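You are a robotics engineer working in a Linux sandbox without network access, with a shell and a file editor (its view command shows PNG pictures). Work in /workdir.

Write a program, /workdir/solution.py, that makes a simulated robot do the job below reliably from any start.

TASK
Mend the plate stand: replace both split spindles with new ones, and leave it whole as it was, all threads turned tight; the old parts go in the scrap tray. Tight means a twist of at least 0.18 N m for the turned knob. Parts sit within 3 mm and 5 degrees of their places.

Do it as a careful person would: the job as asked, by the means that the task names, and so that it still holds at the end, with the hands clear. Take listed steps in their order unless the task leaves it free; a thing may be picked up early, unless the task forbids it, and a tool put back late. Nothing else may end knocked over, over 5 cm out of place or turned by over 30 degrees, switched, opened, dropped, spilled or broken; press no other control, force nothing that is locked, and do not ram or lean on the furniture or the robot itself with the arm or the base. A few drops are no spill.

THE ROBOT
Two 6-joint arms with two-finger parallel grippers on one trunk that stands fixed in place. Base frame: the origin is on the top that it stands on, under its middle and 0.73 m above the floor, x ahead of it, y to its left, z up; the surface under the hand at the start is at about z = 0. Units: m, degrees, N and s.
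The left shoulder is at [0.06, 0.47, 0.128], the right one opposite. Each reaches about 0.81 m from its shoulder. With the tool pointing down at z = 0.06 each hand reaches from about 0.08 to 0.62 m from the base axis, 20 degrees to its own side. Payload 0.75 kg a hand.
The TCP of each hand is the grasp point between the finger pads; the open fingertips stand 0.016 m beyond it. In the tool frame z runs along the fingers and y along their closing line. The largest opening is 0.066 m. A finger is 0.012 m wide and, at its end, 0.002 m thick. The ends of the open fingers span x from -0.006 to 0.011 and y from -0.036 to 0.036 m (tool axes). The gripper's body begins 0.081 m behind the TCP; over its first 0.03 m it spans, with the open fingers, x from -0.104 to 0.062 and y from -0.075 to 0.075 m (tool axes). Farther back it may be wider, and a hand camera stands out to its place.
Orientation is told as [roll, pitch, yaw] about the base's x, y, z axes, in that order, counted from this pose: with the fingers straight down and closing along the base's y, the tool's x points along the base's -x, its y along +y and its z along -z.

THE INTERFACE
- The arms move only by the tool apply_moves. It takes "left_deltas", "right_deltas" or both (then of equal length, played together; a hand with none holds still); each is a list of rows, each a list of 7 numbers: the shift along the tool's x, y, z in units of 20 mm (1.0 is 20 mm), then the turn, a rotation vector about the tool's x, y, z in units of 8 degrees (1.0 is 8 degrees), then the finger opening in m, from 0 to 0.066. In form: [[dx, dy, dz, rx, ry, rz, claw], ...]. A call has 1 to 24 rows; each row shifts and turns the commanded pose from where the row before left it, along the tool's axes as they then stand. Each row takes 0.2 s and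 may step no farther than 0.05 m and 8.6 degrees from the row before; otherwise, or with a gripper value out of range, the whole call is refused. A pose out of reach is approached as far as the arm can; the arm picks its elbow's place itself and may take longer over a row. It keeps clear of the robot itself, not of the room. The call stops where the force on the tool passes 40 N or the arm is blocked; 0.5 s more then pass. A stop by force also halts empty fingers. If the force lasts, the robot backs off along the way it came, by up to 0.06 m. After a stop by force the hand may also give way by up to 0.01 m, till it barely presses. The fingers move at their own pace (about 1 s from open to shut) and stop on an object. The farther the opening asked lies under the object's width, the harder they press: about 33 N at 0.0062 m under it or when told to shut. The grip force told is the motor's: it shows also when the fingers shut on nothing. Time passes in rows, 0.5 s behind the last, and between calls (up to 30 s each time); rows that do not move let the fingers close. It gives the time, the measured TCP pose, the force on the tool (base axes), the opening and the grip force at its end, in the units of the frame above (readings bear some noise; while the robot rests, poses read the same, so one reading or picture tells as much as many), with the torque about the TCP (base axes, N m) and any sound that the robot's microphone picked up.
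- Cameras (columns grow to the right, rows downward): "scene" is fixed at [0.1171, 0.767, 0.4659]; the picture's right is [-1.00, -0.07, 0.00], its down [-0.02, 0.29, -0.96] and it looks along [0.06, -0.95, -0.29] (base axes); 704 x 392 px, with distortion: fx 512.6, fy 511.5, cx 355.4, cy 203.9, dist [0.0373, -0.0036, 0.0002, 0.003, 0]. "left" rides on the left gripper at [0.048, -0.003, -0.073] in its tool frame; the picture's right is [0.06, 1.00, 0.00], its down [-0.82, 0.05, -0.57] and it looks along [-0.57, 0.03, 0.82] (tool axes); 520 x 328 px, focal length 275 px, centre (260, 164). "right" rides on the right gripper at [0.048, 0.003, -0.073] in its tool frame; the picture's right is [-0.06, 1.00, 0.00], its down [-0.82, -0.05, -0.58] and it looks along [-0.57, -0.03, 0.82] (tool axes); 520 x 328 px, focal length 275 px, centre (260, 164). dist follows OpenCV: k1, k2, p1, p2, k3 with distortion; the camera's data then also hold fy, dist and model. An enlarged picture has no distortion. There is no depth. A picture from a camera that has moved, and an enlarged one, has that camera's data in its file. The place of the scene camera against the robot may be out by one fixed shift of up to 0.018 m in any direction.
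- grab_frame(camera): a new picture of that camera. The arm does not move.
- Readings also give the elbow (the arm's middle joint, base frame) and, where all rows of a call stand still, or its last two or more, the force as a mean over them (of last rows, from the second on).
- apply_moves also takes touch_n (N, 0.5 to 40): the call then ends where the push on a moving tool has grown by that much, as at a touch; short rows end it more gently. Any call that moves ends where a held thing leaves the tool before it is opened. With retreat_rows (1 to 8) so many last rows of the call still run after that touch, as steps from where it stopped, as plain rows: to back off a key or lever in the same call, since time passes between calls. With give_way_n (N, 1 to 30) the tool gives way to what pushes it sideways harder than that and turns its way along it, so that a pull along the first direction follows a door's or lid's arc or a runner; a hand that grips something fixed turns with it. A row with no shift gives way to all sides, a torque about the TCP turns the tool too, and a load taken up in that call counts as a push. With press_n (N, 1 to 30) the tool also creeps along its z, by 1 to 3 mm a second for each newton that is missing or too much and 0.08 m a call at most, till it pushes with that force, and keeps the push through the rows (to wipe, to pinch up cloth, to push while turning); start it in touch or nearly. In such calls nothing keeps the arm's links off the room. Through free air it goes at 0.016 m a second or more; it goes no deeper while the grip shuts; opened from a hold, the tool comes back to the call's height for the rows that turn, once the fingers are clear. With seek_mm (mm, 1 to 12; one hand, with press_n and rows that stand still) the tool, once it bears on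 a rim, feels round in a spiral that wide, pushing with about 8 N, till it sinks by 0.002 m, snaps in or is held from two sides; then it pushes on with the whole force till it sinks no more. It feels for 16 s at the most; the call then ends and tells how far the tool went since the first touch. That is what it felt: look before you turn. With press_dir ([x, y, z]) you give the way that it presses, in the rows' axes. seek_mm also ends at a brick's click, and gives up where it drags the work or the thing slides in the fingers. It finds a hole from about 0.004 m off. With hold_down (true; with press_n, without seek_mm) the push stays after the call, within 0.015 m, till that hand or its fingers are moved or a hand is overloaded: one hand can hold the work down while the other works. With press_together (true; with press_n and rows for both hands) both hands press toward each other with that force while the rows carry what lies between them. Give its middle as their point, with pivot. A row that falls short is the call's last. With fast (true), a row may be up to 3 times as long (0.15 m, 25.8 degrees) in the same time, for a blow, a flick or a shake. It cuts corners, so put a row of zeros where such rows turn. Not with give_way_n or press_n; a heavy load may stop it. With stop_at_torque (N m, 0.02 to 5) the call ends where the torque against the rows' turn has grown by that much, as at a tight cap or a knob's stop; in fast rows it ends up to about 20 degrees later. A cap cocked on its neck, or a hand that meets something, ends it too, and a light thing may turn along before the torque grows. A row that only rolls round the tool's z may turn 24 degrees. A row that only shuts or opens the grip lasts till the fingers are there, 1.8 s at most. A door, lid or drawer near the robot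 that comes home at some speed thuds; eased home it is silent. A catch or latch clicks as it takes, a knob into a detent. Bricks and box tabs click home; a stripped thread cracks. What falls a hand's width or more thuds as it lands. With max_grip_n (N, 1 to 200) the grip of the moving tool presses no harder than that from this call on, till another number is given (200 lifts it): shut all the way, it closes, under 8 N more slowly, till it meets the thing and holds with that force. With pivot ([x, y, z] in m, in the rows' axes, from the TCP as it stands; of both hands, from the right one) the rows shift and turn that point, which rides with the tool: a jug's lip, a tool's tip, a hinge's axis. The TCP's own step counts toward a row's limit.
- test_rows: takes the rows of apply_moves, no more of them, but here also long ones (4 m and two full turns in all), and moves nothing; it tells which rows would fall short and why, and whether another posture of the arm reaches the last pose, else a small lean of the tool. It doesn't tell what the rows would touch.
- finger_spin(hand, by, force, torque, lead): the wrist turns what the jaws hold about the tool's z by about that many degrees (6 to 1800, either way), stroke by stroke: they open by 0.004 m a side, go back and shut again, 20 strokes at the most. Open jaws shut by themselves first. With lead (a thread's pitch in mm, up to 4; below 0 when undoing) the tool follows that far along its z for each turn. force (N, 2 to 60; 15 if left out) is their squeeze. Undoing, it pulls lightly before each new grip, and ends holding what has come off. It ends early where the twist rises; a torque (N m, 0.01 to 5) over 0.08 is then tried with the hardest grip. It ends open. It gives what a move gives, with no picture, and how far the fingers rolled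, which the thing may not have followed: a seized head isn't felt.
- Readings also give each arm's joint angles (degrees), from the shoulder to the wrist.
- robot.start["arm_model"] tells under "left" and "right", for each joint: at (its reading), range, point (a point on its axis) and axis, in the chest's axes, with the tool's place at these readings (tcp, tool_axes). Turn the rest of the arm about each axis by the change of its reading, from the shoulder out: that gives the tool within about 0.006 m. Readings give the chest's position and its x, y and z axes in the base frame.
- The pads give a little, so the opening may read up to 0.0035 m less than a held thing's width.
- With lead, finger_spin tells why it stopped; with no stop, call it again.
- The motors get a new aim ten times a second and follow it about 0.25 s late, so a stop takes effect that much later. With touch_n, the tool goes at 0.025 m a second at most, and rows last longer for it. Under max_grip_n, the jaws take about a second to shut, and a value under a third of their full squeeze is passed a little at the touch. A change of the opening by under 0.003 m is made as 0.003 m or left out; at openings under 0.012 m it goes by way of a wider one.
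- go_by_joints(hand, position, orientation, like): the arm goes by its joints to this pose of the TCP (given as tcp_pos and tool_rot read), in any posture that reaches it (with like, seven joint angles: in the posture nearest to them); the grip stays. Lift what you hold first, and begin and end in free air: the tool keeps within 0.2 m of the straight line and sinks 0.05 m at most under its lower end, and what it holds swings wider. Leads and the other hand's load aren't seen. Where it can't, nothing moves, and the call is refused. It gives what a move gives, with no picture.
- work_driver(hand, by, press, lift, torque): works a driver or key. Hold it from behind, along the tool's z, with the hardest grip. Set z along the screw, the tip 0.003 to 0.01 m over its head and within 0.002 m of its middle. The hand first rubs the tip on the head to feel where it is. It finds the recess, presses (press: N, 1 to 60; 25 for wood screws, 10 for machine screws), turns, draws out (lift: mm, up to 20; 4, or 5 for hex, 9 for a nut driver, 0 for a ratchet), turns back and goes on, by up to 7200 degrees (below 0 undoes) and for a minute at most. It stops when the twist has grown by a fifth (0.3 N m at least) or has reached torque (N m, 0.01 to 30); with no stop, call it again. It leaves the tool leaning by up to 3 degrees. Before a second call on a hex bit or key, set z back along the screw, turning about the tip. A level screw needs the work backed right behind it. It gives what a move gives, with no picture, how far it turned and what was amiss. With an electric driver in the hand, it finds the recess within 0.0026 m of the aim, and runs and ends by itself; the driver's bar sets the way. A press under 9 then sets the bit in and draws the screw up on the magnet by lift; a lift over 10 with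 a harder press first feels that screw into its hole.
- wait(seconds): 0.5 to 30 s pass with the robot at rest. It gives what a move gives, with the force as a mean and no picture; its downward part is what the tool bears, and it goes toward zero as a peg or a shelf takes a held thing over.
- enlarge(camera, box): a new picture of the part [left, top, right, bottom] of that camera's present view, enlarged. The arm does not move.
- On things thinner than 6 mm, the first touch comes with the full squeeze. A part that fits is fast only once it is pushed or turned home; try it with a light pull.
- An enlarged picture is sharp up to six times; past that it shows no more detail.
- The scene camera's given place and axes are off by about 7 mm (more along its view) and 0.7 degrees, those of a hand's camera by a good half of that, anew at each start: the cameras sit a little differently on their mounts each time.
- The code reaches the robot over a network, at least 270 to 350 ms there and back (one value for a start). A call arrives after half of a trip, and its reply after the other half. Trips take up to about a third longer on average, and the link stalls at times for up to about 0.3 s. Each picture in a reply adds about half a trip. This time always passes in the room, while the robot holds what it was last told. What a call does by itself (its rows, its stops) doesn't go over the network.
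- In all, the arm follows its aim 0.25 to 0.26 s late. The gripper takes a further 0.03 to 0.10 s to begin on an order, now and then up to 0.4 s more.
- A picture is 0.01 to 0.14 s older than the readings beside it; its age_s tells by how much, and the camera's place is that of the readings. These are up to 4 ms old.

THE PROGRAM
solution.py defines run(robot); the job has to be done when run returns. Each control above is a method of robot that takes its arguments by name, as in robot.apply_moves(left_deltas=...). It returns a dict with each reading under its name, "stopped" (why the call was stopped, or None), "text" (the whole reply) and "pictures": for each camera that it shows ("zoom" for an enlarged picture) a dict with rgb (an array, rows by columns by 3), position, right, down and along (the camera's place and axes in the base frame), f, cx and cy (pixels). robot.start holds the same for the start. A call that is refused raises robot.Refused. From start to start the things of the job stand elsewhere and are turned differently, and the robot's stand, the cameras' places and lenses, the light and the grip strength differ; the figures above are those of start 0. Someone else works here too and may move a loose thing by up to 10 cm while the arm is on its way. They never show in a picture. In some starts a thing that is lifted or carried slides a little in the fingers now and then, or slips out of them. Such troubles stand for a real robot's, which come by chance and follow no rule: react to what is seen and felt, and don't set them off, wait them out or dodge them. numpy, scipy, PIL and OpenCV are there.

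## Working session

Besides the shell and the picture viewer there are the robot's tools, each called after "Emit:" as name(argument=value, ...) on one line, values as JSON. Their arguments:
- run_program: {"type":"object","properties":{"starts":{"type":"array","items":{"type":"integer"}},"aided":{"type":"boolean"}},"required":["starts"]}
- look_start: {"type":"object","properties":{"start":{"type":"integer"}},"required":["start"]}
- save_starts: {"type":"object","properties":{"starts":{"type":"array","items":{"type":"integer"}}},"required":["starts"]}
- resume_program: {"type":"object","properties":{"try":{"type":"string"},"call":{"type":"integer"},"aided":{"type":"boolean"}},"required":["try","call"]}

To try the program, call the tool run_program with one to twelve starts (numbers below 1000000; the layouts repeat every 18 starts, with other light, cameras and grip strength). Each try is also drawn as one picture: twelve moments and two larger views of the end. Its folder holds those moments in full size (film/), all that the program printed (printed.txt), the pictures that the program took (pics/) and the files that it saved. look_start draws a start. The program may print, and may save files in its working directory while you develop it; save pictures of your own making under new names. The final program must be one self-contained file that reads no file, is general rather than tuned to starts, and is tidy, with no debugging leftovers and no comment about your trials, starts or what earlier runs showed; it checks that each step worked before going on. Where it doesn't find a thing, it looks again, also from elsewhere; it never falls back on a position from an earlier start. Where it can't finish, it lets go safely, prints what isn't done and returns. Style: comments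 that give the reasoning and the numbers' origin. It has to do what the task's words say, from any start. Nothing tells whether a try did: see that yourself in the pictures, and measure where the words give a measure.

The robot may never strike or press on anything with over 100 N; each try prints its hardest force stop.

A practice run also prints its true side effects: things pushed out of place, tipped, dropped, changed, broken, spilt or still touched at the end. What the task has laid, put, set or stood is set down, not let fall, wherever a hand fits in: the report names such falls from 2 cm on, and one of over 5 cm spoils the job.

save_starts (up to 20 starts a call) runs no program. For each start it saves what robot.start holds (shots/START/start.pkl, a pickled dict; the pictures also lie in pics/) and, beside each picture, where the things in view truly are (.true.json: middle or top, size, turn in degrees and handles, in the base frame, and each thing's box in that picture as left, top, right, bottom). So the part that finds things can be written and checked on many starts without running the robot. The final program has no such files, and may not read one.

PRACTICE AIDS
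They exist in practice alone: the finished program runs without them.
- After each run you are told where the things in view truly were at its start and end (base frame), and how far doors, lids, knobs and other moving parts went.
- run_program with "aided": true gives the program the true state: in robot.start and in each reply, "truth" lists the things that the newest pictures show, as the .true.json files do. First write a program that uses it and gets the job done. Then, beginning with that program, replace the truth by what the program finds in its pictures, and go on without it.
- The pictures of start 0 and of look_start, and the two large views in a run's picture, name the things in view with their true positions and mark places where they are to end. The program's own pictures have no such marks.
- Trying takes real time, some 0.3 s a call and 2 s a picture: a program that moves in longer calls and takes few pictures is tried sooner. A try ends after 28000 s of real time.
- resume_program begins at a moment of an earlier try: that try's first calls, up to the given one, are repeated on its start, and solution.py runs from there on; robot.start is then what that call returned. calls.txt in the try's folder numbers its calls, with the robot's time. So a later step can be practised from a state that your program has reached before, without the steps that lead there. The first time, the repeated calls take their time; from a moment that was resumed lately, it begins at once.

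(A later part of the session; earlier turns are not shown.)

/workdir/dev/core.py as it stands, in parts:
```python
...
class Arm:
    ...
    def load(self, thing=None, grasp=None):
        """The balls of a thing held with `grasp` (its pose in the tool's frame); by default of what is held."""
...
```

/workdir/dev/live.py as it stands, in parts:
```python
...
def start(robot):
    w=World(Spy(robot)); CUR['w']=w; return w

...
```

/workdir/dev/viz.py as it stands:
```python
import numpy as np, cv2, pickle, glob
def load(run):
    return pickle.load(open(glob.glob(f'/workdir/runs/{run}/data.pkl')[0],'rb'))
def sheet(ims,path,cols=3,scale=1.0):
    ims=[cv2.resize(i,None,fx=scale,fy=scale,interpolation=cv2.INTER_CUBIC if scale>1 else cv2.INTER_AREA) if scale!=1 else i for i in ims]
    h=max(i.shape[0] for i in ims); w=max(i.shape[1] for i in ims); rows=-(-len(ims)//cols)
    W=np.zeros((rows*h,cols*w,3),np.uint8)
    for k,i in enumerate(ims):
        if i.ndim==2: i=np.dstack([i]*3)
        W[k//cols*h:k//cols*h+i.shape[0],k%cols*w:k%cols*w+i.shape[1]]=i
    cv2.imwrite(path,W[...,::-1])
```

```bash
cd /workdir; cat dev/src/f_world.py
```

```text
# ---------------------------------------------------------------- the world

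ON_TABLE = np.array([1, 1, 0, 0, 0, 1])             # a thing that stands on the table can only slide and turn
NUDGED = spread(0.7, 0.3) * ON_TABLE                # what a touch may do to a light thing on the table
SHIFTED = spread((1, 0.3, 1), (0.7, 3, 0.7))        # and to a thing in the fingers, in the tool's axes
SEATED = spread(0.4, 0.3)                           # the play of a part in its place
WALLS = 0.585                                       # a wall may stand this far to the side, just past a shoulder
GOOD, POOR = 0.4, 0.24                              # scores that bear a pose out, and that speak against it


def seat_at(x, z):
    """A place in the stand's front row."""
    return pose(np.array([x, ROW_Y, z]) * MM)


class World:
    """The robot, its cameras and the things."""

    def __init__(self, robot):
        self.robot, self.filter, self.rng = robot, Filter(), np.random.default_rng(0)
        self.arms = [Arm(self, name) for name in ("left", "right")]
        self.scene = Frame(self.filter, None, camera_pose(robot.start["pictures"]["scene"]), spread(10, 1))
        self.things, self.tables = [], {}
        self.anchored = set()           # the cameras that have had a good view of the stand
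        self.overviews = self.upsets = 0    # looks from above, and how often the stand was not where it should be
        self.floor = 0.27               # until the tall things have been found, all below their tops counts as taken
        self.stand = self.add("plate stand", STAND)
        self.rail = self.add("top rail", RAIL, self.stand, seat_at(0, RAIL_Z))
        self.knobs = [self.add("knob", KNOB, self.stand, seat_at(x, KNOB_Z)) for x in POST_X]
        self.row = [self.add("old spindle", SPINDLE, self.stand, seat_at(x, SEAT_Z)) for x in HOLE_X]
        self.tray, self.block = self.add("scrap tray", TRAY), self.add("spindle block", BLOCK)
        self.spares = [self.add("new spindle", SPINDLE, self.block, pose(np.array(p) * MM)) for p in SPARE_PLACES]
        self.leaflet = self.add("leaflet", LEAFLET)
        self.tally = np.zeros((len(self.row), 2))       # dark and sound wood seen on each spindle of the row
        # The robot's own fixtures as balls: the arms' pedestals, and a pole that leans back from the origin.
        pedestals = [(0.06, y, z, 0.11 - z / 4) for y in (-0.47, 0.47) for z in (0, 0.06, 0.12)]
        pole = [(0, 0, 0.01, 0.045)] + [(-0.35 * z, 0, z, 0.025) for z in np.arange(0.03, 0.7, 0.03)]
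        self.fixtures = np.array(pedestals + pole)
        self.unlearnt = self.filter.save()

    def add(self, name, shape, parent=None, place=None):
        thing = Thing(self.filter, name, **shape)
        self.things.append(thing)
        if parent:
            thing.put(parent, place, SEATED)
            thing.placed = True
        else:
            thing.lost = (0.25, 0, 0), 0.52, np.pi      # anywhere that the arms can get to
        return thing

    @property
    def loose(self):
        """The things that stand on the table or are in a hand."""
        return [t for t in self.things if not isinstance(t.parent, Thing)]

    @property
    def known(self):
        return [t for thing in self.loose if thing.placed for t in self.riders(thing)]

    def riders(self, thing):
        """The thing and all that stands on it."""
        return [thing] + [t for t in self.things if t.parent is thing and t.placed]

    def other(self, arm):
        return self.arms[1 - self.arms.index(arm)]

    def read(self, reply):
        for arm in self.arms:
            arm.read(reply)

    def check_grips(self):
        for arm in self.arms:
            if arm.held and arm.gap < 0.004:
                thing, arm.held = arm.held, None
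                thing.attach(None)
                # A part that had not yet left its seat may have sunk back into it.
                thing.placed = min(t.distance(thing.marks()).min() for t in (self.stand, self.block)) < 1 * MM
                thing.loosen(spread((1, 1, 8), 1))
                thing.lost, thing.fallen = self.around(thing, 0.25), True
                raise Slipped(f"the {thing.name} slipped out of the {arm.name} hand")

    @staticmethod
    def around(thing, reach=0.15):
        """Where to search for a thing that somebody may have moved by 0.1 m. One that isn't round is
        taken to have turned by less than a quarter turn, so that the rail's ends are not mixed up."""
        return thing.lost or ((*thing.middle[:2], yaw_of(thing.T)), reach, np.pi / (2 if len(thing.boxes) else 1))

    def clearance(self, arm, q, gap, load=(), ignore=()):
        """The room around each of the arm's balls at the true joint angles `q`."""
        balls = arm.balls(q, gap, load)
        points, radii = balls[..., :3], balls[..., 3]
        room = points[..., 2] + 2 * MM                  # fingertips may brush the table
        room -= self.floor * (np.linalg.norm(points - arm.base.p, axis=-1) > 0.25)
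        room = np.minimum(room, WALLS - abs(points[..., 1]))
        low, high = points.reshape(-1, 3).min(0) - 0.15, points.reshape(-1, 3).max(0) + 0.15
        for thing in self.known:
            if thing is not arm.held and thing not in ignore:
                corners = apply(thing.T, thing.corners())
                near = ((points > corners.min(0) - 0.1) & (points < corners.max(0) + 0.1)).all(-1)
                room[near] = np.minimum(room[near], thing.distance(points[near]))
        other = self.other(arm)
        obstacles = np.vstack([self.fixtures, other.balls(other.q_true, other.gap) + [0, 0, 0, 0.015]])
        for ball in obstacles[((obstacles[:, :3] > low) & (obstacles[:, :3] < high)).all(1)]:
            room = np.minimum(room, np.linalg.norm(points - ball[:3], axis=-1) - ball[3])
        return room - radii

    # ---- looking

    def view(self, arm=None):
        """A picture from an arm's camera or else the scene camera, taken with both arms at rest."""
        name = arm.name if arm else "scene"
        for each in self.arms:
            each.rest()
        view = View(self.robot.grab_frame(camera=name)["pictures"][name], arm.camera if arm else self.scene)
        view.balls = np.vstack([self.fixtures] + [a.balls(a.q_true, a.gap) for a in self.arms if a is not arm])
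        if arm:
            view.mask_fingers(arm.T, arm.gap)
        view.table = self.tables[name] = view.table_colour(self.known, self.tables.get(name))
        return view

    def calibrate(self, arm):
        """Find the camera's place on an empty hand in free air, until two tries from different places agree."""
        if len(arm.mounts) < 3 or apart(*arm.mounts[-2:])[0] > 1.5 * MM:
            arm.camera.put(arm.tool, arm.mounts[0], MOUNT)
            arm.rest(0)
            shut = self.view(arm)
            arm.rest(OPEN)
            calibrate_camera(self.view(arm), shut, arm.tool, arm.gap, self.rng)
            arm.mounts.append(arm.camera.local)
            LOG('calibrated', arm.name, arm.camera.local[:3, 3] * 1000)

    def fit(self, view, things):
        if things:
            fit_edges(view, [t for thing in things for t in self.riders(thing)], self.known, self.rng)

    def judge(self, view, thing):
        """How well the picture bears out a thing's pose; NaN if too little of it should show."""
        points, fits = view.agreement(self.riders(thing), self.known)
        whole = view.visible(apply(thing.T, thing.core), set(self.known) - {thing}).mean() > 0.7
        if len(fits) < (20 if whole else 45):
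            return np.nan
        score = fits.sum() / (len(fits) + 5)
        if thing is self.rail:                          # only its end faces tell how far along it lies
            ends = fits[abs(apply(inv(thing.T), points)[:, 0]) > thing.hi[0] - 1e-4]
            return min(score, ends.mean() + 0.15) if len(ends) >= 8 else np.nan if thing.lost else score
        # The tray's edges are rounded, and those of a spindle on the table blur into its gloss and shadow.
        return score * (1.4 if thing is self.tray or thing.thin and not thing.parent else 1)

    def examine(self, view):
        """Take a picture in. Until a camera has seen the stand, its errors are too large for the plainer
        things: they would fit in wrong places and mislead it."""
        things, stand, trusted = self.loose, self.stand, not self.stand.lost
        if view.camera not in self.anchored:
            before = self.filter.save()
            self.refine(view, [stand])
            if stand.lost:
                return
            if not self.judge(view, stand) > (GOOD + POOR) / 2:
                self.filter.restore(before)
                return
            self.anchored.add(view.camera)
            things.remove(stand)
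        for thing in (self.tray, self.leaflet):         # their shapes are too rough to bear on the cameras
            thing.loosen(NUDGED)
        self.refine(view, things)
        self.upsets += bool(trusted and stand.lost)
        for counts, spindle in zip(self.tally, self.row):
            if spindle.parent is stand and not stand.lost and view.table is not None:
                counts += view.paints_on(spindle, self.known)[:, [DARK, WOOD]].sum(0)

    def refine(self, view, things):
        """Fit the things to a picture. What doesn't show where it should is left out of that, and other
        poses are tried for it."""
        before, trusted = self.filter.save(), [t for t in things if t.placed and not t.lost]
        self.fit(view, trusted)
        doubtful = [t for t in things if t.lost or t.placed and self.judge(view, t) < GOOD]
        if set(doubtful) & set(trusted):
            self.filter.restore(before)
            self.fit(view, [t for t in trusted if t not in doubtful])
        for thing in doubtful:
            if thing.parent and thing.parent is view.camera.parent:
                # A hand's own camera sees what it holds end-on, where a wrong guess may fit best.
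                before = self.filter.save()
                self.fit(view, [thing])
                if self.judge(view, thing) < POOR:
                    self.filter.restore(before)
            else:
                self.reconsider(view, thing)

    def trials(self, view, thing):
        """Fit a thing from several guesses. Gives a score and the filter's state for each."""
        before, placed, results = self.filter.save(), thing.placed, []
        others = [t for t in self.known if t not in self.riders(thing)]

        def attempt(bonus):
            self.fit(view, [thing])
            score = self.judge(view, thing)
            if bonus == 0:                              # a pose from the search must have the paint too
                paints = np.concatenate([view.paints_on(t, others)[:, t.paint] for t in self.riders(thing)])
                score *= min(1, paints.sum() / (0.65 * len(paints) + 0.5))
            if score == score and not (bonus < 0 and thing.marks()[:, 2].min() < -3 * MM):
                results.append((score + bonus, score, self.filter.save()))
            self.filter.restore(before)

        thing.placed = True
        if placed:
            attempt(0.02 if thing.lost else 0.08)
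            for times in (2, 5):
                if thing.parent:
                    thing.loosen(times * SHIFTED, thing.parent.T)
                else:
                    thing.loosen(times * spread(2, 1) * ON_TABLE)
                attempt(0.02)
            if thing.fallen:                            # it may lie on something, or lean on it
                thing.loosen(spread(8, 6))
                attempt(-0.04)
        if not thing.parent and view.table is not None and (thing.lost or max(results, default=[1])[0] < GOOD + 0.08):
            for T, rest in search(view, self.riders(thing), others, *self.around(thing), self.rng):
                thing.put(view.camera, inv(view.camera.T) @ T, spread(5, 3))
                thing.attach(None)
                thing.lay(rest)
                attempt(0)
        thing.placed = placed
        return [result[1:] for result in sorted(results, key=lambda r: -r[0])]

    def reconsider(self, view, thing):
        """Take the best of the trials. A new place on the table counts once a second picture bears it
        out; till then it is kept apart from all else that is known."""
        before, marks = self.filter.save(), thing.marks()
        trials = self.trials(view, thing)
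        if not trials:
            return
        score, state = trials[0]
        self.filter.restore(state)
        T, jump = thing.T, np.linalg.norm(thing.marks()[:, None] - marks, axis=2).min(1).max()
        same = thing.parent or thing.placed and jump < (0.07 if thing.lost else 0.02)
        LOG('reconsider', thing.name, bool(thing.lost), np.array([t[0] for t in trials]), jump)
        if same and score > (GOOD if thing.lost and not thing.parent else POOR):
            thing.lost = None
            return
        self.filter.restore(before)
        if score > GOOD or np.isfinite(self.judge(view, thing)):
            thing.lost = self.around(thing)
        if score > GOOD:
            thing.put(None, T, spread(15, 4) * ON_TABLE)
            thing.placed = True

    def look(self, arm=None, *needed):
        """Take a picture in. The `needed` things, or what they stand on, must turn out to be in place."""
        view = self.view(arm)
        self.examine(view)
        for thing in needed:
            if thing.lost or isinstance(thing.parent, Thing) and thing.parent.lost:
                raise Trouble(f"the {thing.name} is not where it was")
        return view

    def vantages(self, arm, targets, distance, elevation, count):
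        """Free tool poses from which the arm's camera faces one of the targets, within the given ranges
        of distance (m) and elevation (degrees). Each comes with an empty view from there."""
        n, rng, other = 12000, self.rng, self.other(arm)
        bearing = turn(2, rng.uniform(-np.pi, np.pi, n)) @ turn(1, -rng.uniform(*elevation, n) * DEG)
        # The target goes above the picture's middle, where the fingers leave most free.
        R = (bearing @ turn(1, -np.pi / 2) @ turn(2, rng.uniform(-np.pi, np.pi, n))
             @ turn(1, rng.normal(0, 8 * DEG, n)) @ turn(0, rng.uniform(-21 * DEG, 0, n)))
        cameras = pose(rng.choice(targets, n) + bearing[..., 0] * rng.uniform(*distance, (n, 1)), R)
        tools = cameras @ inv(arm.camera.local)
        free = np.flatnonzero(arm.slack(arm.solve(tools)) > 3 * DEG)[:10 * count]
        free = free[arm.room(tools[free], arm.grip, arm.load()).min(1) > 0.025][:count]
        view = View(dict(rgb=np.zeros((328, 520, 3), np.uint8), f=275, cx=260, cy=164), arm.camera)
        view.mask_fingers(arm.T, arm.grip)
        view.balls = np.vstack([self.fixtures, other.balls(other.q_true, other.gap)])
        for k in free:
            view.T = cameras[k]
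            yield tools[k], view

    def overlook(self, arm, targets, farthest):
        """Look down on as many of the targets as will go into one picture, from above all that stands."""
        self.other(arm).withdraw()
        arm.rest(0 if arm.held else OPEN)
        known, top = self.known, []
        for T, view in self.vantages(arm, targets, (0.3, farthest), (45, 90), 250):
            near = np.linalg.norm(targets - view.T[:3, 3], axis=1) < farthest + 0.05
            top.append(((view.visible(targets, []) & near).mean() - (T[2, 3] < 0.26), T, view.T))
        if not top:
            raise Trouble(f"the {arm.name} hand finds no place to look from")
        top = sorted(top, key=lambda o: -o[0])[:25]
        scores = []
        for score, T, view.T in top:
            scores.append(score + view.visible(targets, known).mean())
        arm.travel(top[np.argmax(scores)][1])
        self.overviews += 1
        if not arm.held:
            self.calibrate(arm)
        return self.look(arm)

    def unlearn(self):
        """Drop all that was learnt of the arms and cameras, and doubt where the things are."""
        places = [(thing, thing.parent, thing.local) for thing in self.things]
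        self.filter.restore(self.unlearnt)
        for thing, parent, local in places:
            thing.put(parent, local, SEATED if parent else spread(15, 4) * ON_TABLE)
            thing.lost = None if parent else self.around(thing)
        self.anchored, self.overviews, self.upsets = set(), 0, 0
        for arm in self.arms:
            del arm.mounts[1:]
        LOG('UNLEARN')

    def seek(self):
        """Look about, from one place after another, until nothing is lost. The errors of the arms
        and cameras are known well enough after two such looks with each hand."""
        spots = np.mgrid[-28:78:2, -52:53:2, 2:3].reshape(3, -1).T * 0.01
        unseen, hands = np.ones(len(spots)), [arm for arm in self.arms if not arm.held]
        for attempt in range(12):
            # If the stand seems to move again and again, a wrong match has more likely misled the filter.
            if self.upsets >= 2 and len(hands) == 2:
                self.unlearn()
            lost = [t for t in self.loose if t.lost and not t.parent]
            if self.overviews >= 4 and not lost and all(arm.camera in self.anchored for arm in hands):
                break
            targets = []
            for thing in lost:
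                if attempt == 6 and len(thing.boxes):       # a large thing is not mistaken, so try farther off
                    thing.lost = thing.lost[0], 0.52, np.pi if thing is self.stand else thing.lost[2]
                centre, reach, _ = thing.lost
                interest = unseen * np.exp(-((spots[:, :2] - centre[:2])**2).sum(1) / (0.6 * reach)**2)
                targets.append(self.rng.choice(spots, 25 if thing.placed else 60, p=interest / interest.sum()))
            for thing in [t for t in (*lost, self.stand) if t.placed]:      # the stand tells where the camera is
                around = self.rng.choice(thing.marks(), 80 if thing.lost else 30)
                targets.append(around + unit(around - thing.middle) * 0.005)
            small = any(not len(t.boxes) for t in lost)
            view = self.overlook(hands[attempt % len(hands)], np.vstack(targets), 0.4 if small else 0.6)
            unseen[view.visible(spots, self.known)] *= 0.3
            if attempt % 4 == 0:
                self.look()
        self.leaflet.lost = None                        # it is only to be kept clear of, as far as it was seen

    def first_look(self):
        for arm in self.arms:
            self.calibrate(arm)
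        self.look()

    def check_found(self):
        for thing in (self.stand, self.block, self.tray):
            if thing.lost:
                raise Trouble(f"the {thing.name} was not found")
        self.floor = 0
```

```bash
cd /workdir; ls runs | tail -5; ls runs/055*; ls runs/055*/*704* | head -30; cat dev/ps.py; cat dev/build.py
```

```text
055_start707
055_start708
055_start709
055_start710
055_start711
runs/055_start700:
calls.txt
film
film.png
pics
printed.txt
solution.py

runs/055_start701:
calls.txt
film
film.png
pics
printed.txt
solution.py

runs/055_start702:
calls.txt
film
film.png
pics
printed.txt
solution.py

runs/055_start703:
calls.txt
film
film.png
pics
printed.txt
solution.py

runs/055_start704:
calls.txt
film
film.png
pics
printed.txt
solution.py

runs/055_start705:
calls.txt
film
film.png
pics
printed.txt
solution.py

runs/055_start706:
calls.txt
film
film.png
pics
printed.txt
solution.py

runs/055_start707:
calls.txt
film
film.png
pics
printed.txt
solution.py

runs/055_start708:
calls.txt
film
film.png
pics
printed.txt
solution.py

runs/055_start709:
calls.txt
film
film.png
pics
printed.txt
solution.py

runs/055_start710:
calls.txt
film
film.png
pics
printed.txt
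solution.py

runs/055_start711:
calls.txt
film
film.png
pics
printed.txt
solution.py
import sys,glob,cv2,os
sys.path.insert(0,'/workdir/dev')
from viz import sheet
run,cols,sc=sys.argv[1],int(sys.argv[2]),float(sys.argv[3]); a,b=map(int,sys.argv[4].split('-'))
fs=[f for f in sorted(glob.glob(f'/workdir/runs/{run}/pics/*.png'),key=lambda f:int(os.path.basename(f).split('_')[0])) if a<=int(os.path.basename(f).split('_')[0])<=b]
ims=[]
for f in fs:
    im=cv2.resize(cv2.imread(f)[...,::-1].copy(),(520,328)); cv2.putText(im,os.path.basename(f)[:-4],(5,25),0,.9,(255,255,0),2); ims.append(im)
sheet(ims,'/workdir/pics/s.jpg',cols,sc)
import glob,sys,re
def core(): return open('/workdir/dev/src/_head.txt').read()+''.join(open(f).read() for f in sorted(glob.glob('/workdir/dev/src/*.py')))
def final():
    return ''.join(l for l in core().splitlines(True) if not re.match(r'\s*LOG\(',l))
if __name__=='__main__':
    open('/workdir/dev/core.py','w').write(core())
    open('/workdir/dev/final.py','w').write(final())
    compile(final(),'final','exec')
    assert 'LOG' not in final()
    if 'ship' in sys.argv: open('/workdir/solution.py','w').write(final())ls: cannot access 'runs/055*/*704*': No such file or directory
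```

View /workdir/runs/055_start705/film.png

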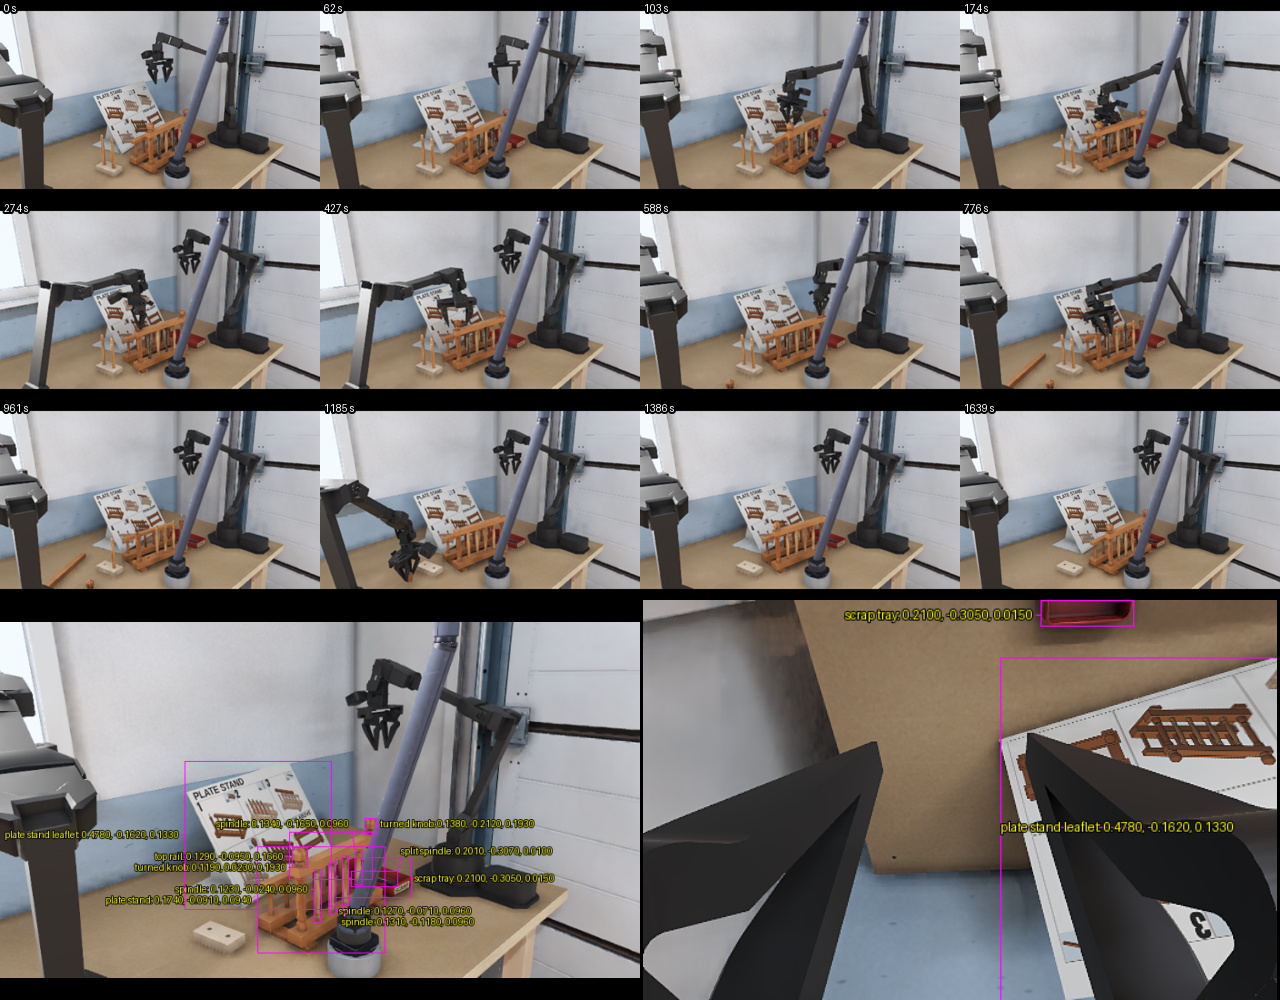

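View /workdir/runs/055_start704/film.png

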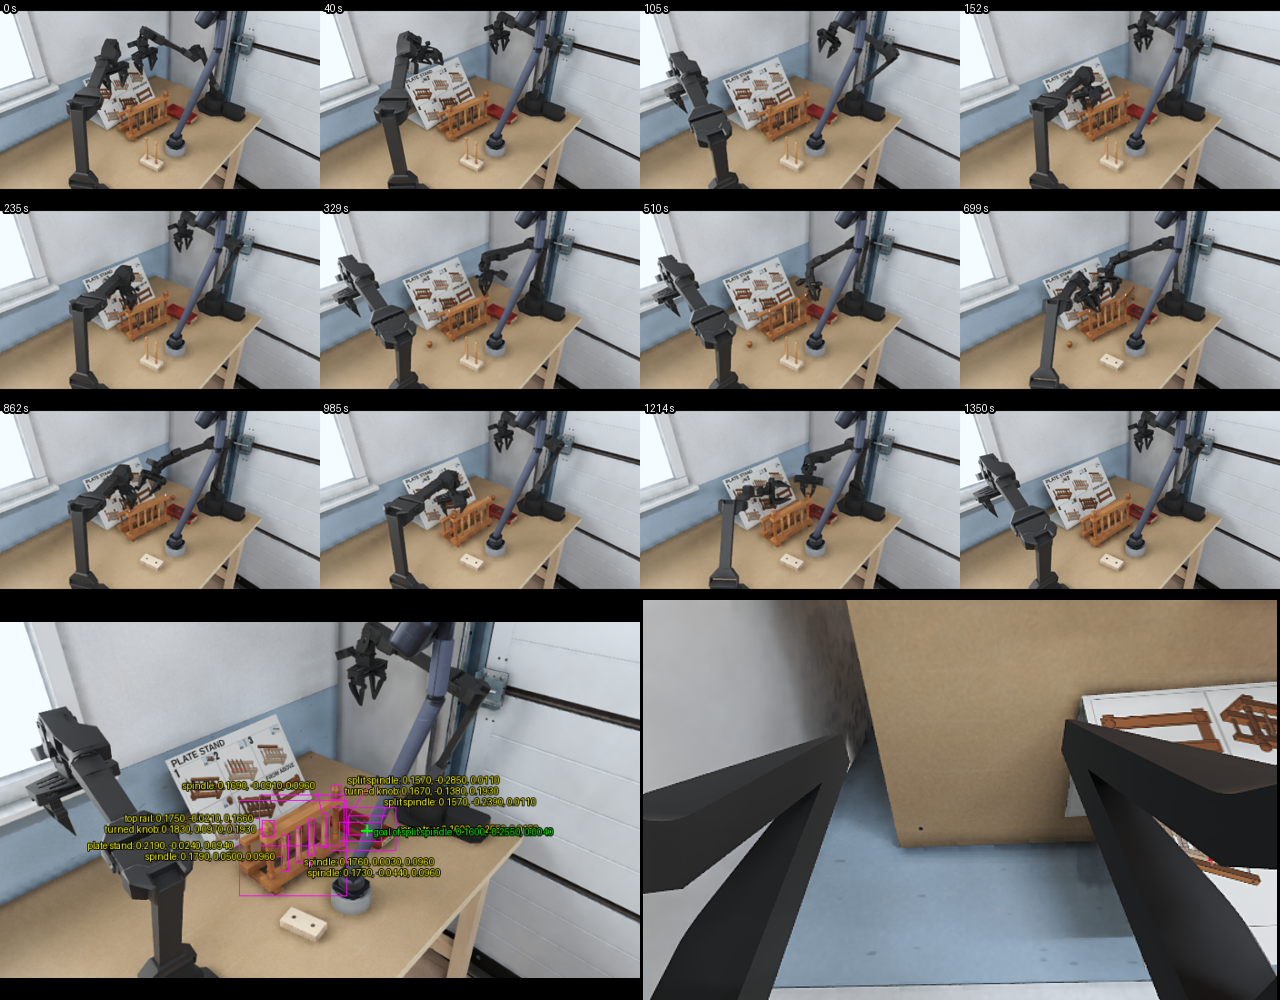

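```bash
cd /workdir; cat runs/055_start705/printed.txt | head -40; ls runs/055_start705/film; ls runs/055_start705/pics | wc -l; head -20 runs/055_start705/calls.txt; cat runs/055_start704/printed.txt | head; wc -l runs/055_start70*/calls.txt
```

```text
00_0s.png
01_62s.png
02_103s.png
03_174s.png
04_274s.png
05_427s.png
06_588s.png
07_776s.png
08_961s.png
09_1185s.png
10_1386s.png
11_1639s.png
326
1 1.9 s apply_moves
2 2.3 s grab_frame
3 4.5 s apply_moves
4 4.8 s grab_frame
5 7.3 s apply_moves
6 7.7 s grab_frame
7 9.9 s apply_moves
8 10.2 s grab_frame
9 11.0 s grab_frame
10 17.1 s apply_moves
11 21.3 s apply_moves
12 23.4 s apply_moves
13 24.4 s apply_moves
14 24.7 s grab_frame
15 26.9 s apply_moves
16 27.2 s grab_frame
17 28.1 s grab_frame
18 38.4 s grab_frame
19 50.8 s apply_moves
20 56.4 s apply_moves
   798 runs/055_start700/calls.txt
   412 runs/055_start701/calls.txt
   735 runs/055_start702/calls.txt
   706 runs/055_start703/calls.txt
   722 runs/055_start704/calls.txt
   873 runs/055_start705/calls.txt
   643 runs/055_start706/calls.txt
   757 runs/055_start707/calls.txt
   737 runs/055_start708/calls.txt
   729 runs/055_start709/calls.txt
  7112 total
```

```bash
cd /workdir; ls runs/055_start705/pics | tr '\n' ' ' | head -c 3000; echo; python3 dev/ps.py 055_start705 5 0.6 350-450
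```

```text
000_left.json 000_left.png 000_right.json 000_right.png 000_scene.json 000_scene.png 002_left.json 002_left.png 004_left.json 004_left.png 007_right.json 007_right.png 009_right.json 009_right.png 010_scene.json 010_scene.png 017_left.json 017_left.png 019_left.json 019_left.png 020_left.json 020_left.png 021_scene.json 021_scene.png 028_right.json 028_right.png 031_right.json 031_right.png 032_right.json 032_right.png 039_left.json 039_left.png 046_right.json 046_right.png 053_right.json 053_right.png 056_right.json 056_right.png 068_right.json 068_right.png 075_right.json 075_right.png 078_right.json 078_right.png 088_right.json 088_right.png 094_right.json 094_right.png 098_right.json 098_right.png 109_right.json 109_right.png 115_right.json 115_right.png 119_right.json 119_right.png 131_right.json 131_right.png 142_left.json 142_left.png 145_left.json 145_left.png 154_left.json 154_left.png 160_left.json 160_left.png 168_left.json 168_left.png 174_left.json 174_left.png 181_left.json 181_left.png 187_left.json 187_left.png 202_right.json 202_right.png 205_right.json 205_right.png 214_right.json 214_right.png 222_left.json 222_left.png 225_left.json 225_left.png 235_left.json 235_left.png 241_left.json 241_left.png 247_left.json 247_left.png 254_left.json 254_left.png 260_left.json 260_left.png 269_left.json 269_left.png 275_left.json 275_left.png 283_left.json 283_left.png 289_left.json 289_left.png 295_left.json 295_left.png 298_left.json 298_left.png 304_left.json 304_left.png 311_right.json 311_right.png 314_right.json 314_right.png 324_right.json 324_right.png 330_right.json 330_right.png 335_right.json 335_right.png 341_right.json 341_right.png 346_right.json 346_right.png 351_right.json 351_right.png 357_right.json 357_right.png 362_right.json 362_right.png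 367_right.json 367_right.png 373_right.json 373_right.png 376_right.json 376_right.png 382_right.json 382_right.png 389_left.json 389_left.png 393_left.json 393_left.png 403_left.json 403_left.png 409_left.json 409_left.png 414_left.json 414_left.png 415_scene.json 415_scene.png 422_right.json 422_right.png 428_right.json 428_right.png 431_right.json 431_right.png 441_right.json 441_right.png 448_right.json 448_right.png 453_right.json 453_right.png 457_right.json 457_right.png 465_right.json 465_right.png 473_right.json 473_right.png 479_right.json 479_right.png 482_right.json 482_right.png 493_right.json 493_right.png 500_left.json 500_left.png 501_right.json 501_right.png 508_left.json 508_left.png 509_right.json 509_right.png 512_left.json 512_left.png 513_right.json 513_right.png 516_left.json 516_left.png 517_right.json 517_right.png 529_left.json 529_left.png 532_left.json 532_left.png 543_left.json 543_left.png 550_right.json 550_right.png 551_left.json 551_left.png 564_right.json 564_right.png 565_left.json 565_left.png 568_right.json 568_right.png 569_left.json 569_left.png 572_right.json 572_right.png 573_left.json 573_left.png 584_left.json 584_left.png 587_left.json 587_
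```

View /workdir/pics/s.jpg

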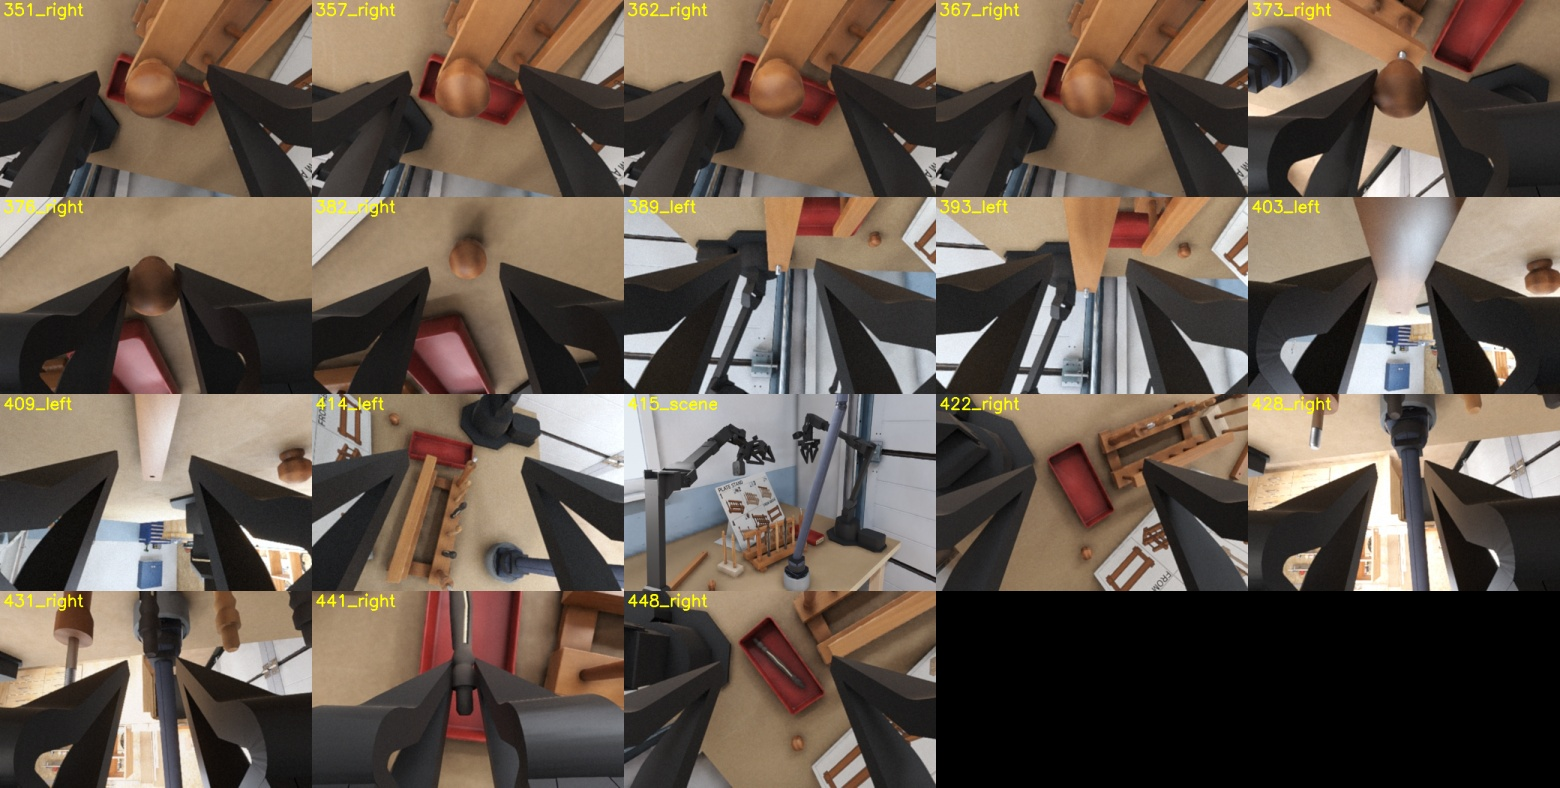

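```bash
cd /workdir; python3 dev/ps.py 055_start705 3 0.8 453-482
```

```text
(no output)
```

View /workdir/pics/s.jpg

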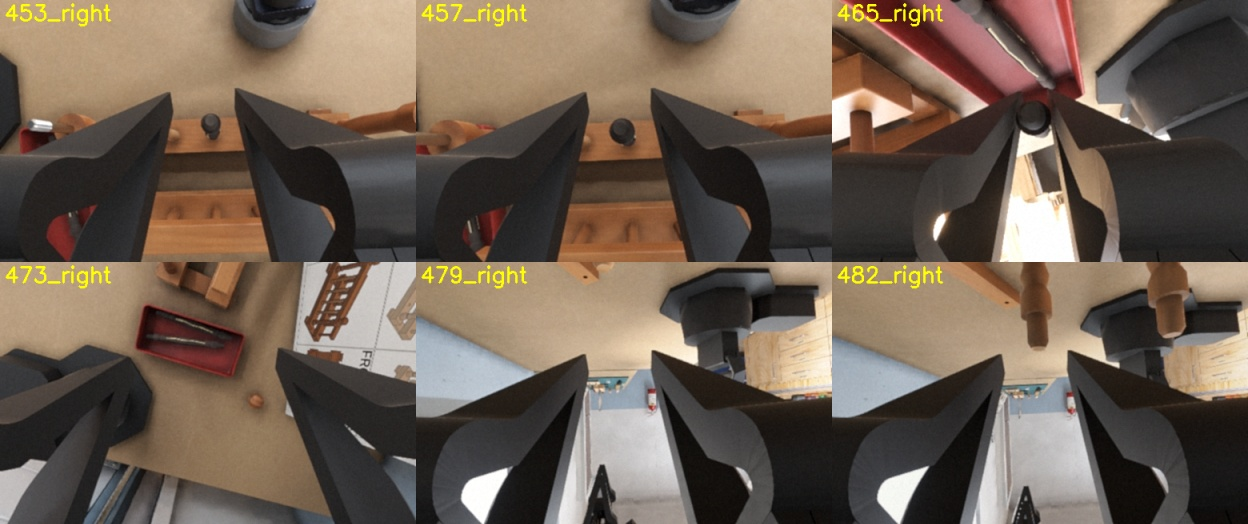

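```bash
cd /workdir; awk '$2>850 && $2<1010' runs/055_start704/calls.txt | sed -n '1p;$p'; python3 dev/ps.py 055_start704 5 0.6 475-600
```

```text
447 851.0 s apply_moves
539 1009.3 s apply_moves
```

View /workdir/pics/s.jpg

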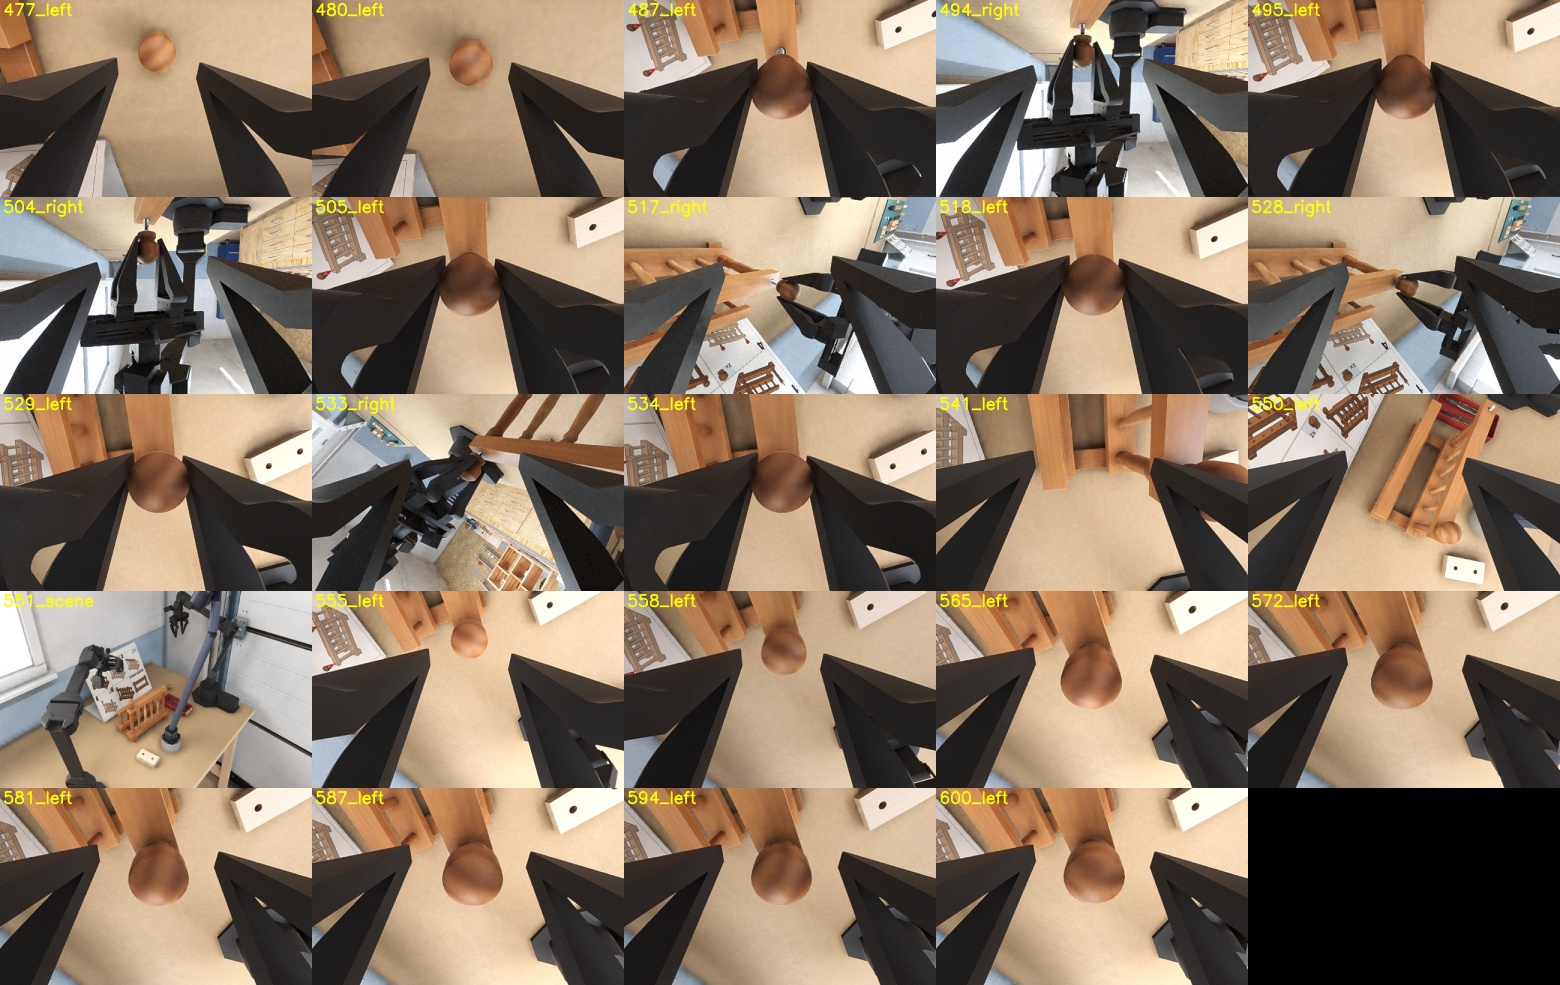

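```bash
cd /workdir; python3 dev/ps.py 055_start704 3 1.0 517-541; sed -n 505,545p runs/055_start704/calls.txt; for f in 529_left 534_left 541_left 555_left 558_left 565_left; do python3 -c "
import json;d=json.load(open('runs/055_start704/pics/$f.json'));print('$f',{k:d[k] for k in d if k in('position','along','right')})"; done
```

```text
505 942.9 s apply_moves
506 943.9 s apply_moves
507 944.2 s grab_frame
508 946.4 s apply_moves
509 948.0 s apply_moves
510 949.0 s apply_moves
511 953.4 s apply_moves
512 955.2 s apply_moves
513 958.4 s apply_moves
514 958.6 s grab_frame
515 960.2 s apply_moves
516 962.0 s apply_moves
517 963.0 s apply_moves
518 968.2 s apply_moves
519 969.8 s apply_moves
520 973.0 s apply_moves
521 973.3 s grab_frame
522 974.9 s apply_moves
523 975.9 s apply_moves
524 977.7 s apply_moves
525 978.7 s apply_moves
526 983.5 s apply_moves
527 985.1 s apply_moves
528 988.3 s apply_moves
529 988.6 s grab_frame
530 990.9 s apply_moves
531 991.9 s apply_moves
532 996.3 s apply_moves
533 998.1 s apply_moves
534 1001.3 s apply_moves
535 1001.6 s grab_frame
536 1003.1 s apply_moves
537 1004.9 s apply_moves
538 1006.1 s apply_moves
539 1009.3 s apply_moves
540 1011.1 s apply_moves
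541 1014.3 s apply_moves
542 1014.6 s grab_frame
543 1016.9 s apply_moves
544 1017.9 s apply_moves
545 1021.5 s apply_moves
529_left {'position': [0.2304, 0.0634, 0.2884], 'right': [-0.9635, 0.2623, 0.0529], 'along': [0.0216, 0.2729, -0.9618]}
534_left {'position': [0.2308, 0.0634, 0.2898], 'right': [-0.9637, 0.2623, 0.0515], 'along': [0.0224, 0.2713, -0.9623]}
541_left {'position': [0.2467, 0.0646, 0.2807], 'right': [-0.988, 0.1063, 0.1121], 'along': [-0.0756, 0.3004, -0.9508]}
555_left {'position': [0.1644, 0.0539, 0.3386], 'right': [-0.9336, 0.3582, 0.0059], 'along': [0.2006, 0.5363, -0.8198]}
558_left {'position': [0.1661, 0.0546, 0.3103], 'right': [-0.9334, 0.3586, 0.0057], 'along': [0.2009, 0.5358, -0.8201]}
565_left {'position': [0.1623, 0.0565, 0.2768], 'right': [-0.923, 0.3848, 0.0022], 'along': [0.2157, 0.5219, -0.8252]}
```

View /workdir/pics/s.jpg

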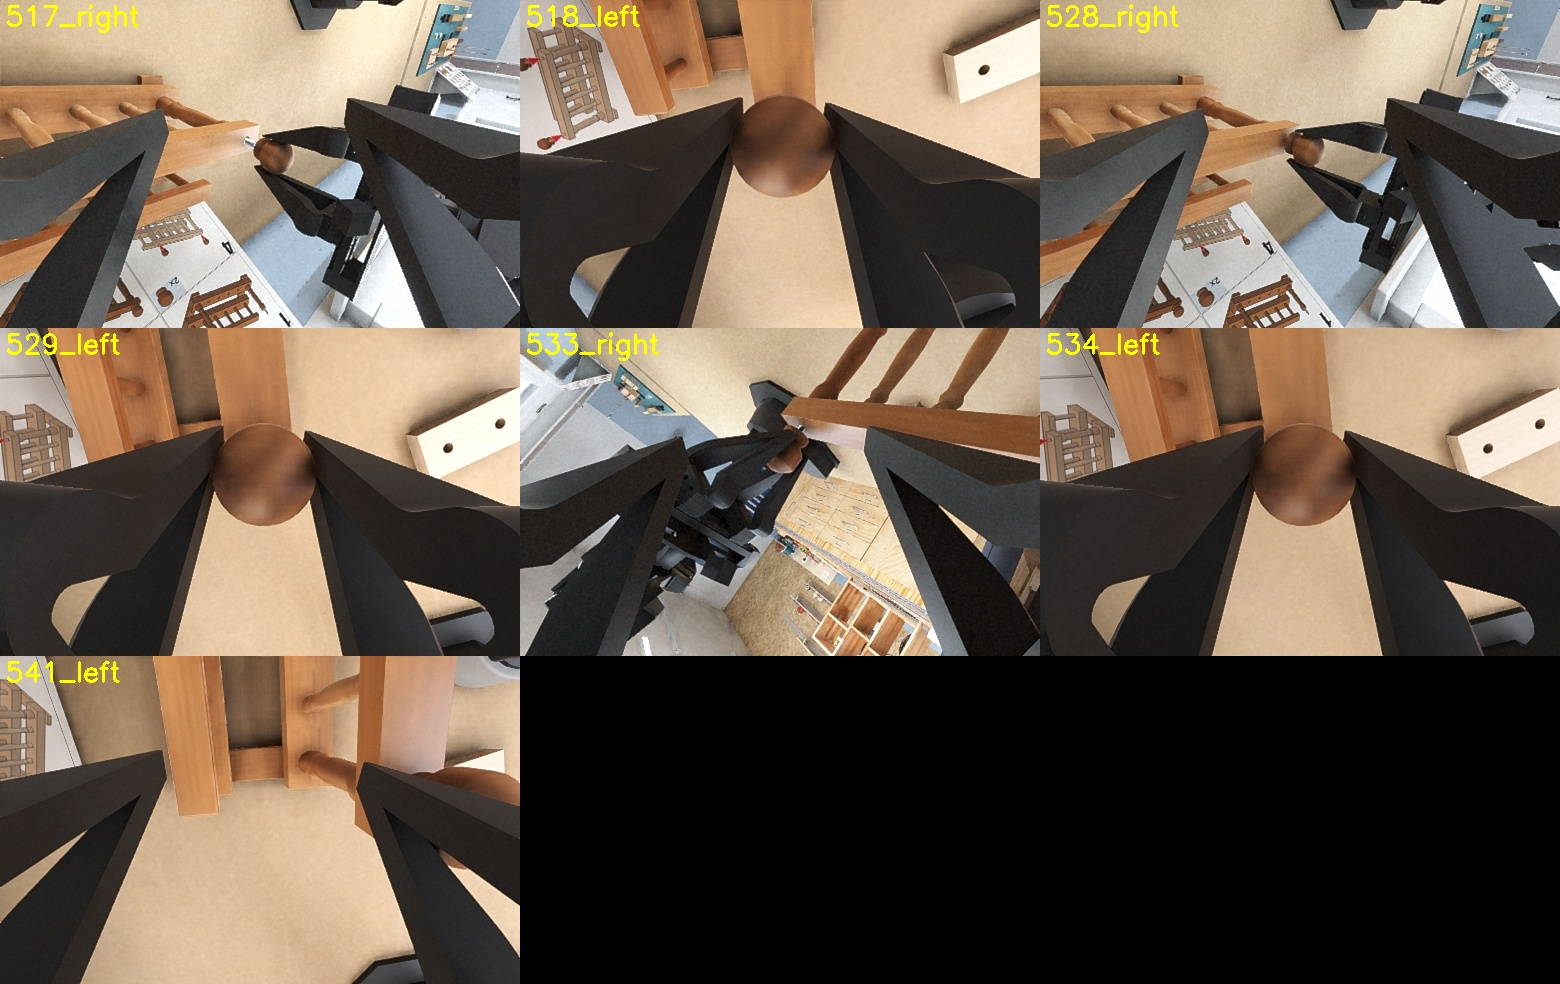

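```bash
cd /workdir; python3 - <<'E'
import glob,os,json
fs=sorted([f for f in glob.glob('runs/055_start704/pics/*.json') if not os.path.basename(f).startswith('000')],key=lambda f:int(os.path.basename(f).split('_')[0]))
calls=[l.split() for l in open('runs/055_start704/calls.txt')]
g=[c for c in calls if c[3]=='grab_frame']
print(len(fs),len(g))
for f,c in zip(fs,g):
    n=int(os.path.basename(f).split('_')[0])
    if 480<n<570: print(os.path.basename(f),c)
E
sed -n 462,490p runs/055_start704/calls.txt; cat dev/harness_050.py | head -120
```

```text
146 146
487_left.json ['438', '834.8', 's', 'grab_frame']
494_right.json ['445', '849.0', 's', 'grab_frame']
495_left.json ['446', '849.6', 's', 'grab_frame']
504_right.json ['455', '858.9', 's', 'grab_frame']
505_left.json ['456', '859.5', 's', 'grab_frame']
517_right.json ['467', '875.0', 's', 'grab_frame']
518_left.json ['468', '876.0', 's', 'grab_frame']
528_right.json ['478', '886.5', 's', 'grab_frame']
529_left.json ['479', '887.5', 's', 'grab_frame']
533_right.json ['483', '896.9', 's', 'grab_frame']
534_left.json ['484', '897.5', 's', 'grab_frame']
541_left.json ['490', '909.4', 's', 'grab_frame']
550_left.json ['499', '930.2', 's', 'grab_frame']
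551_scene.json ['500', '934.6', 's', 'grab_frame']
555_left.json ['504', '941.4', 's', 'grab_frame']
558_left.json ['507', '944.2', 's', 'grab_frame']
565_left.json ['514', '958.6', 's', 'grab_frame']
462 866.5 s apply_moves
463 867.5 s apply_moves
464 872.7 s apply_moves
465 873.7 s apply_moves
466 874.6 s apply_moves
467 875.0 s grab_frame
468 876.0 s grab_frame
469 877.7 s apply_moves
470 878.7 s apply_moves
471 879.7 s apply_moves
472 880.7 s apply_moves
473 881.8 s apply_moves
474 882.8 s apply_moves
475 883.8 s apply_moves
476 885.2 s apply_moves
477 886.2 s apply_moves
478 886.5 s grab_frame
479 887.5 s grab_frame
480 894.4 s apply_moves
481 895.6 s apply_moves
482 896.6 s apply_moves
483 896.9 s grab_frame
484 897.5 s grab_frame
485 898.9 s apply_moves
486 902.8 s apply_moves
487 905.5 s apply_moves
488 907.5 s apply_moves
489 909.1 s apply_moves
490 909.4 s grab_frame
import sys; sys.path.insert(0,'/workdir/dev')
import live
PLANS={606:{11:0.2},612:{10:0.25},613:{1:0.8,11:0.25},614:{9:0.3}}
RELAY={608:{11:25},615:{10:10,11:40},616:{10:40,11:25}}
UNLEARN={617:[3],618:[7]}
def run(robot):
    n=live.number(); live.inject(PLANS.get(n,{})); live.force_relay(RELAY.get(n,{})); live.force_unlearn(UNLEARN.get(n,[])); live.full(robot)
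```

```bash
cd /workdir; cat > dev/peek.py <<'E'
def run(robot):
    print(robot.start.get("text"))
    for t in robot.start.get("truth", []): print(t)
    for c in ("right", "left", "scene"):
        r = robot.grab_frame(camera=c)
    for t in r.get("truth", []): print(t)
E
cp dev/peek.py solution.py
```

```text
(no output)
```

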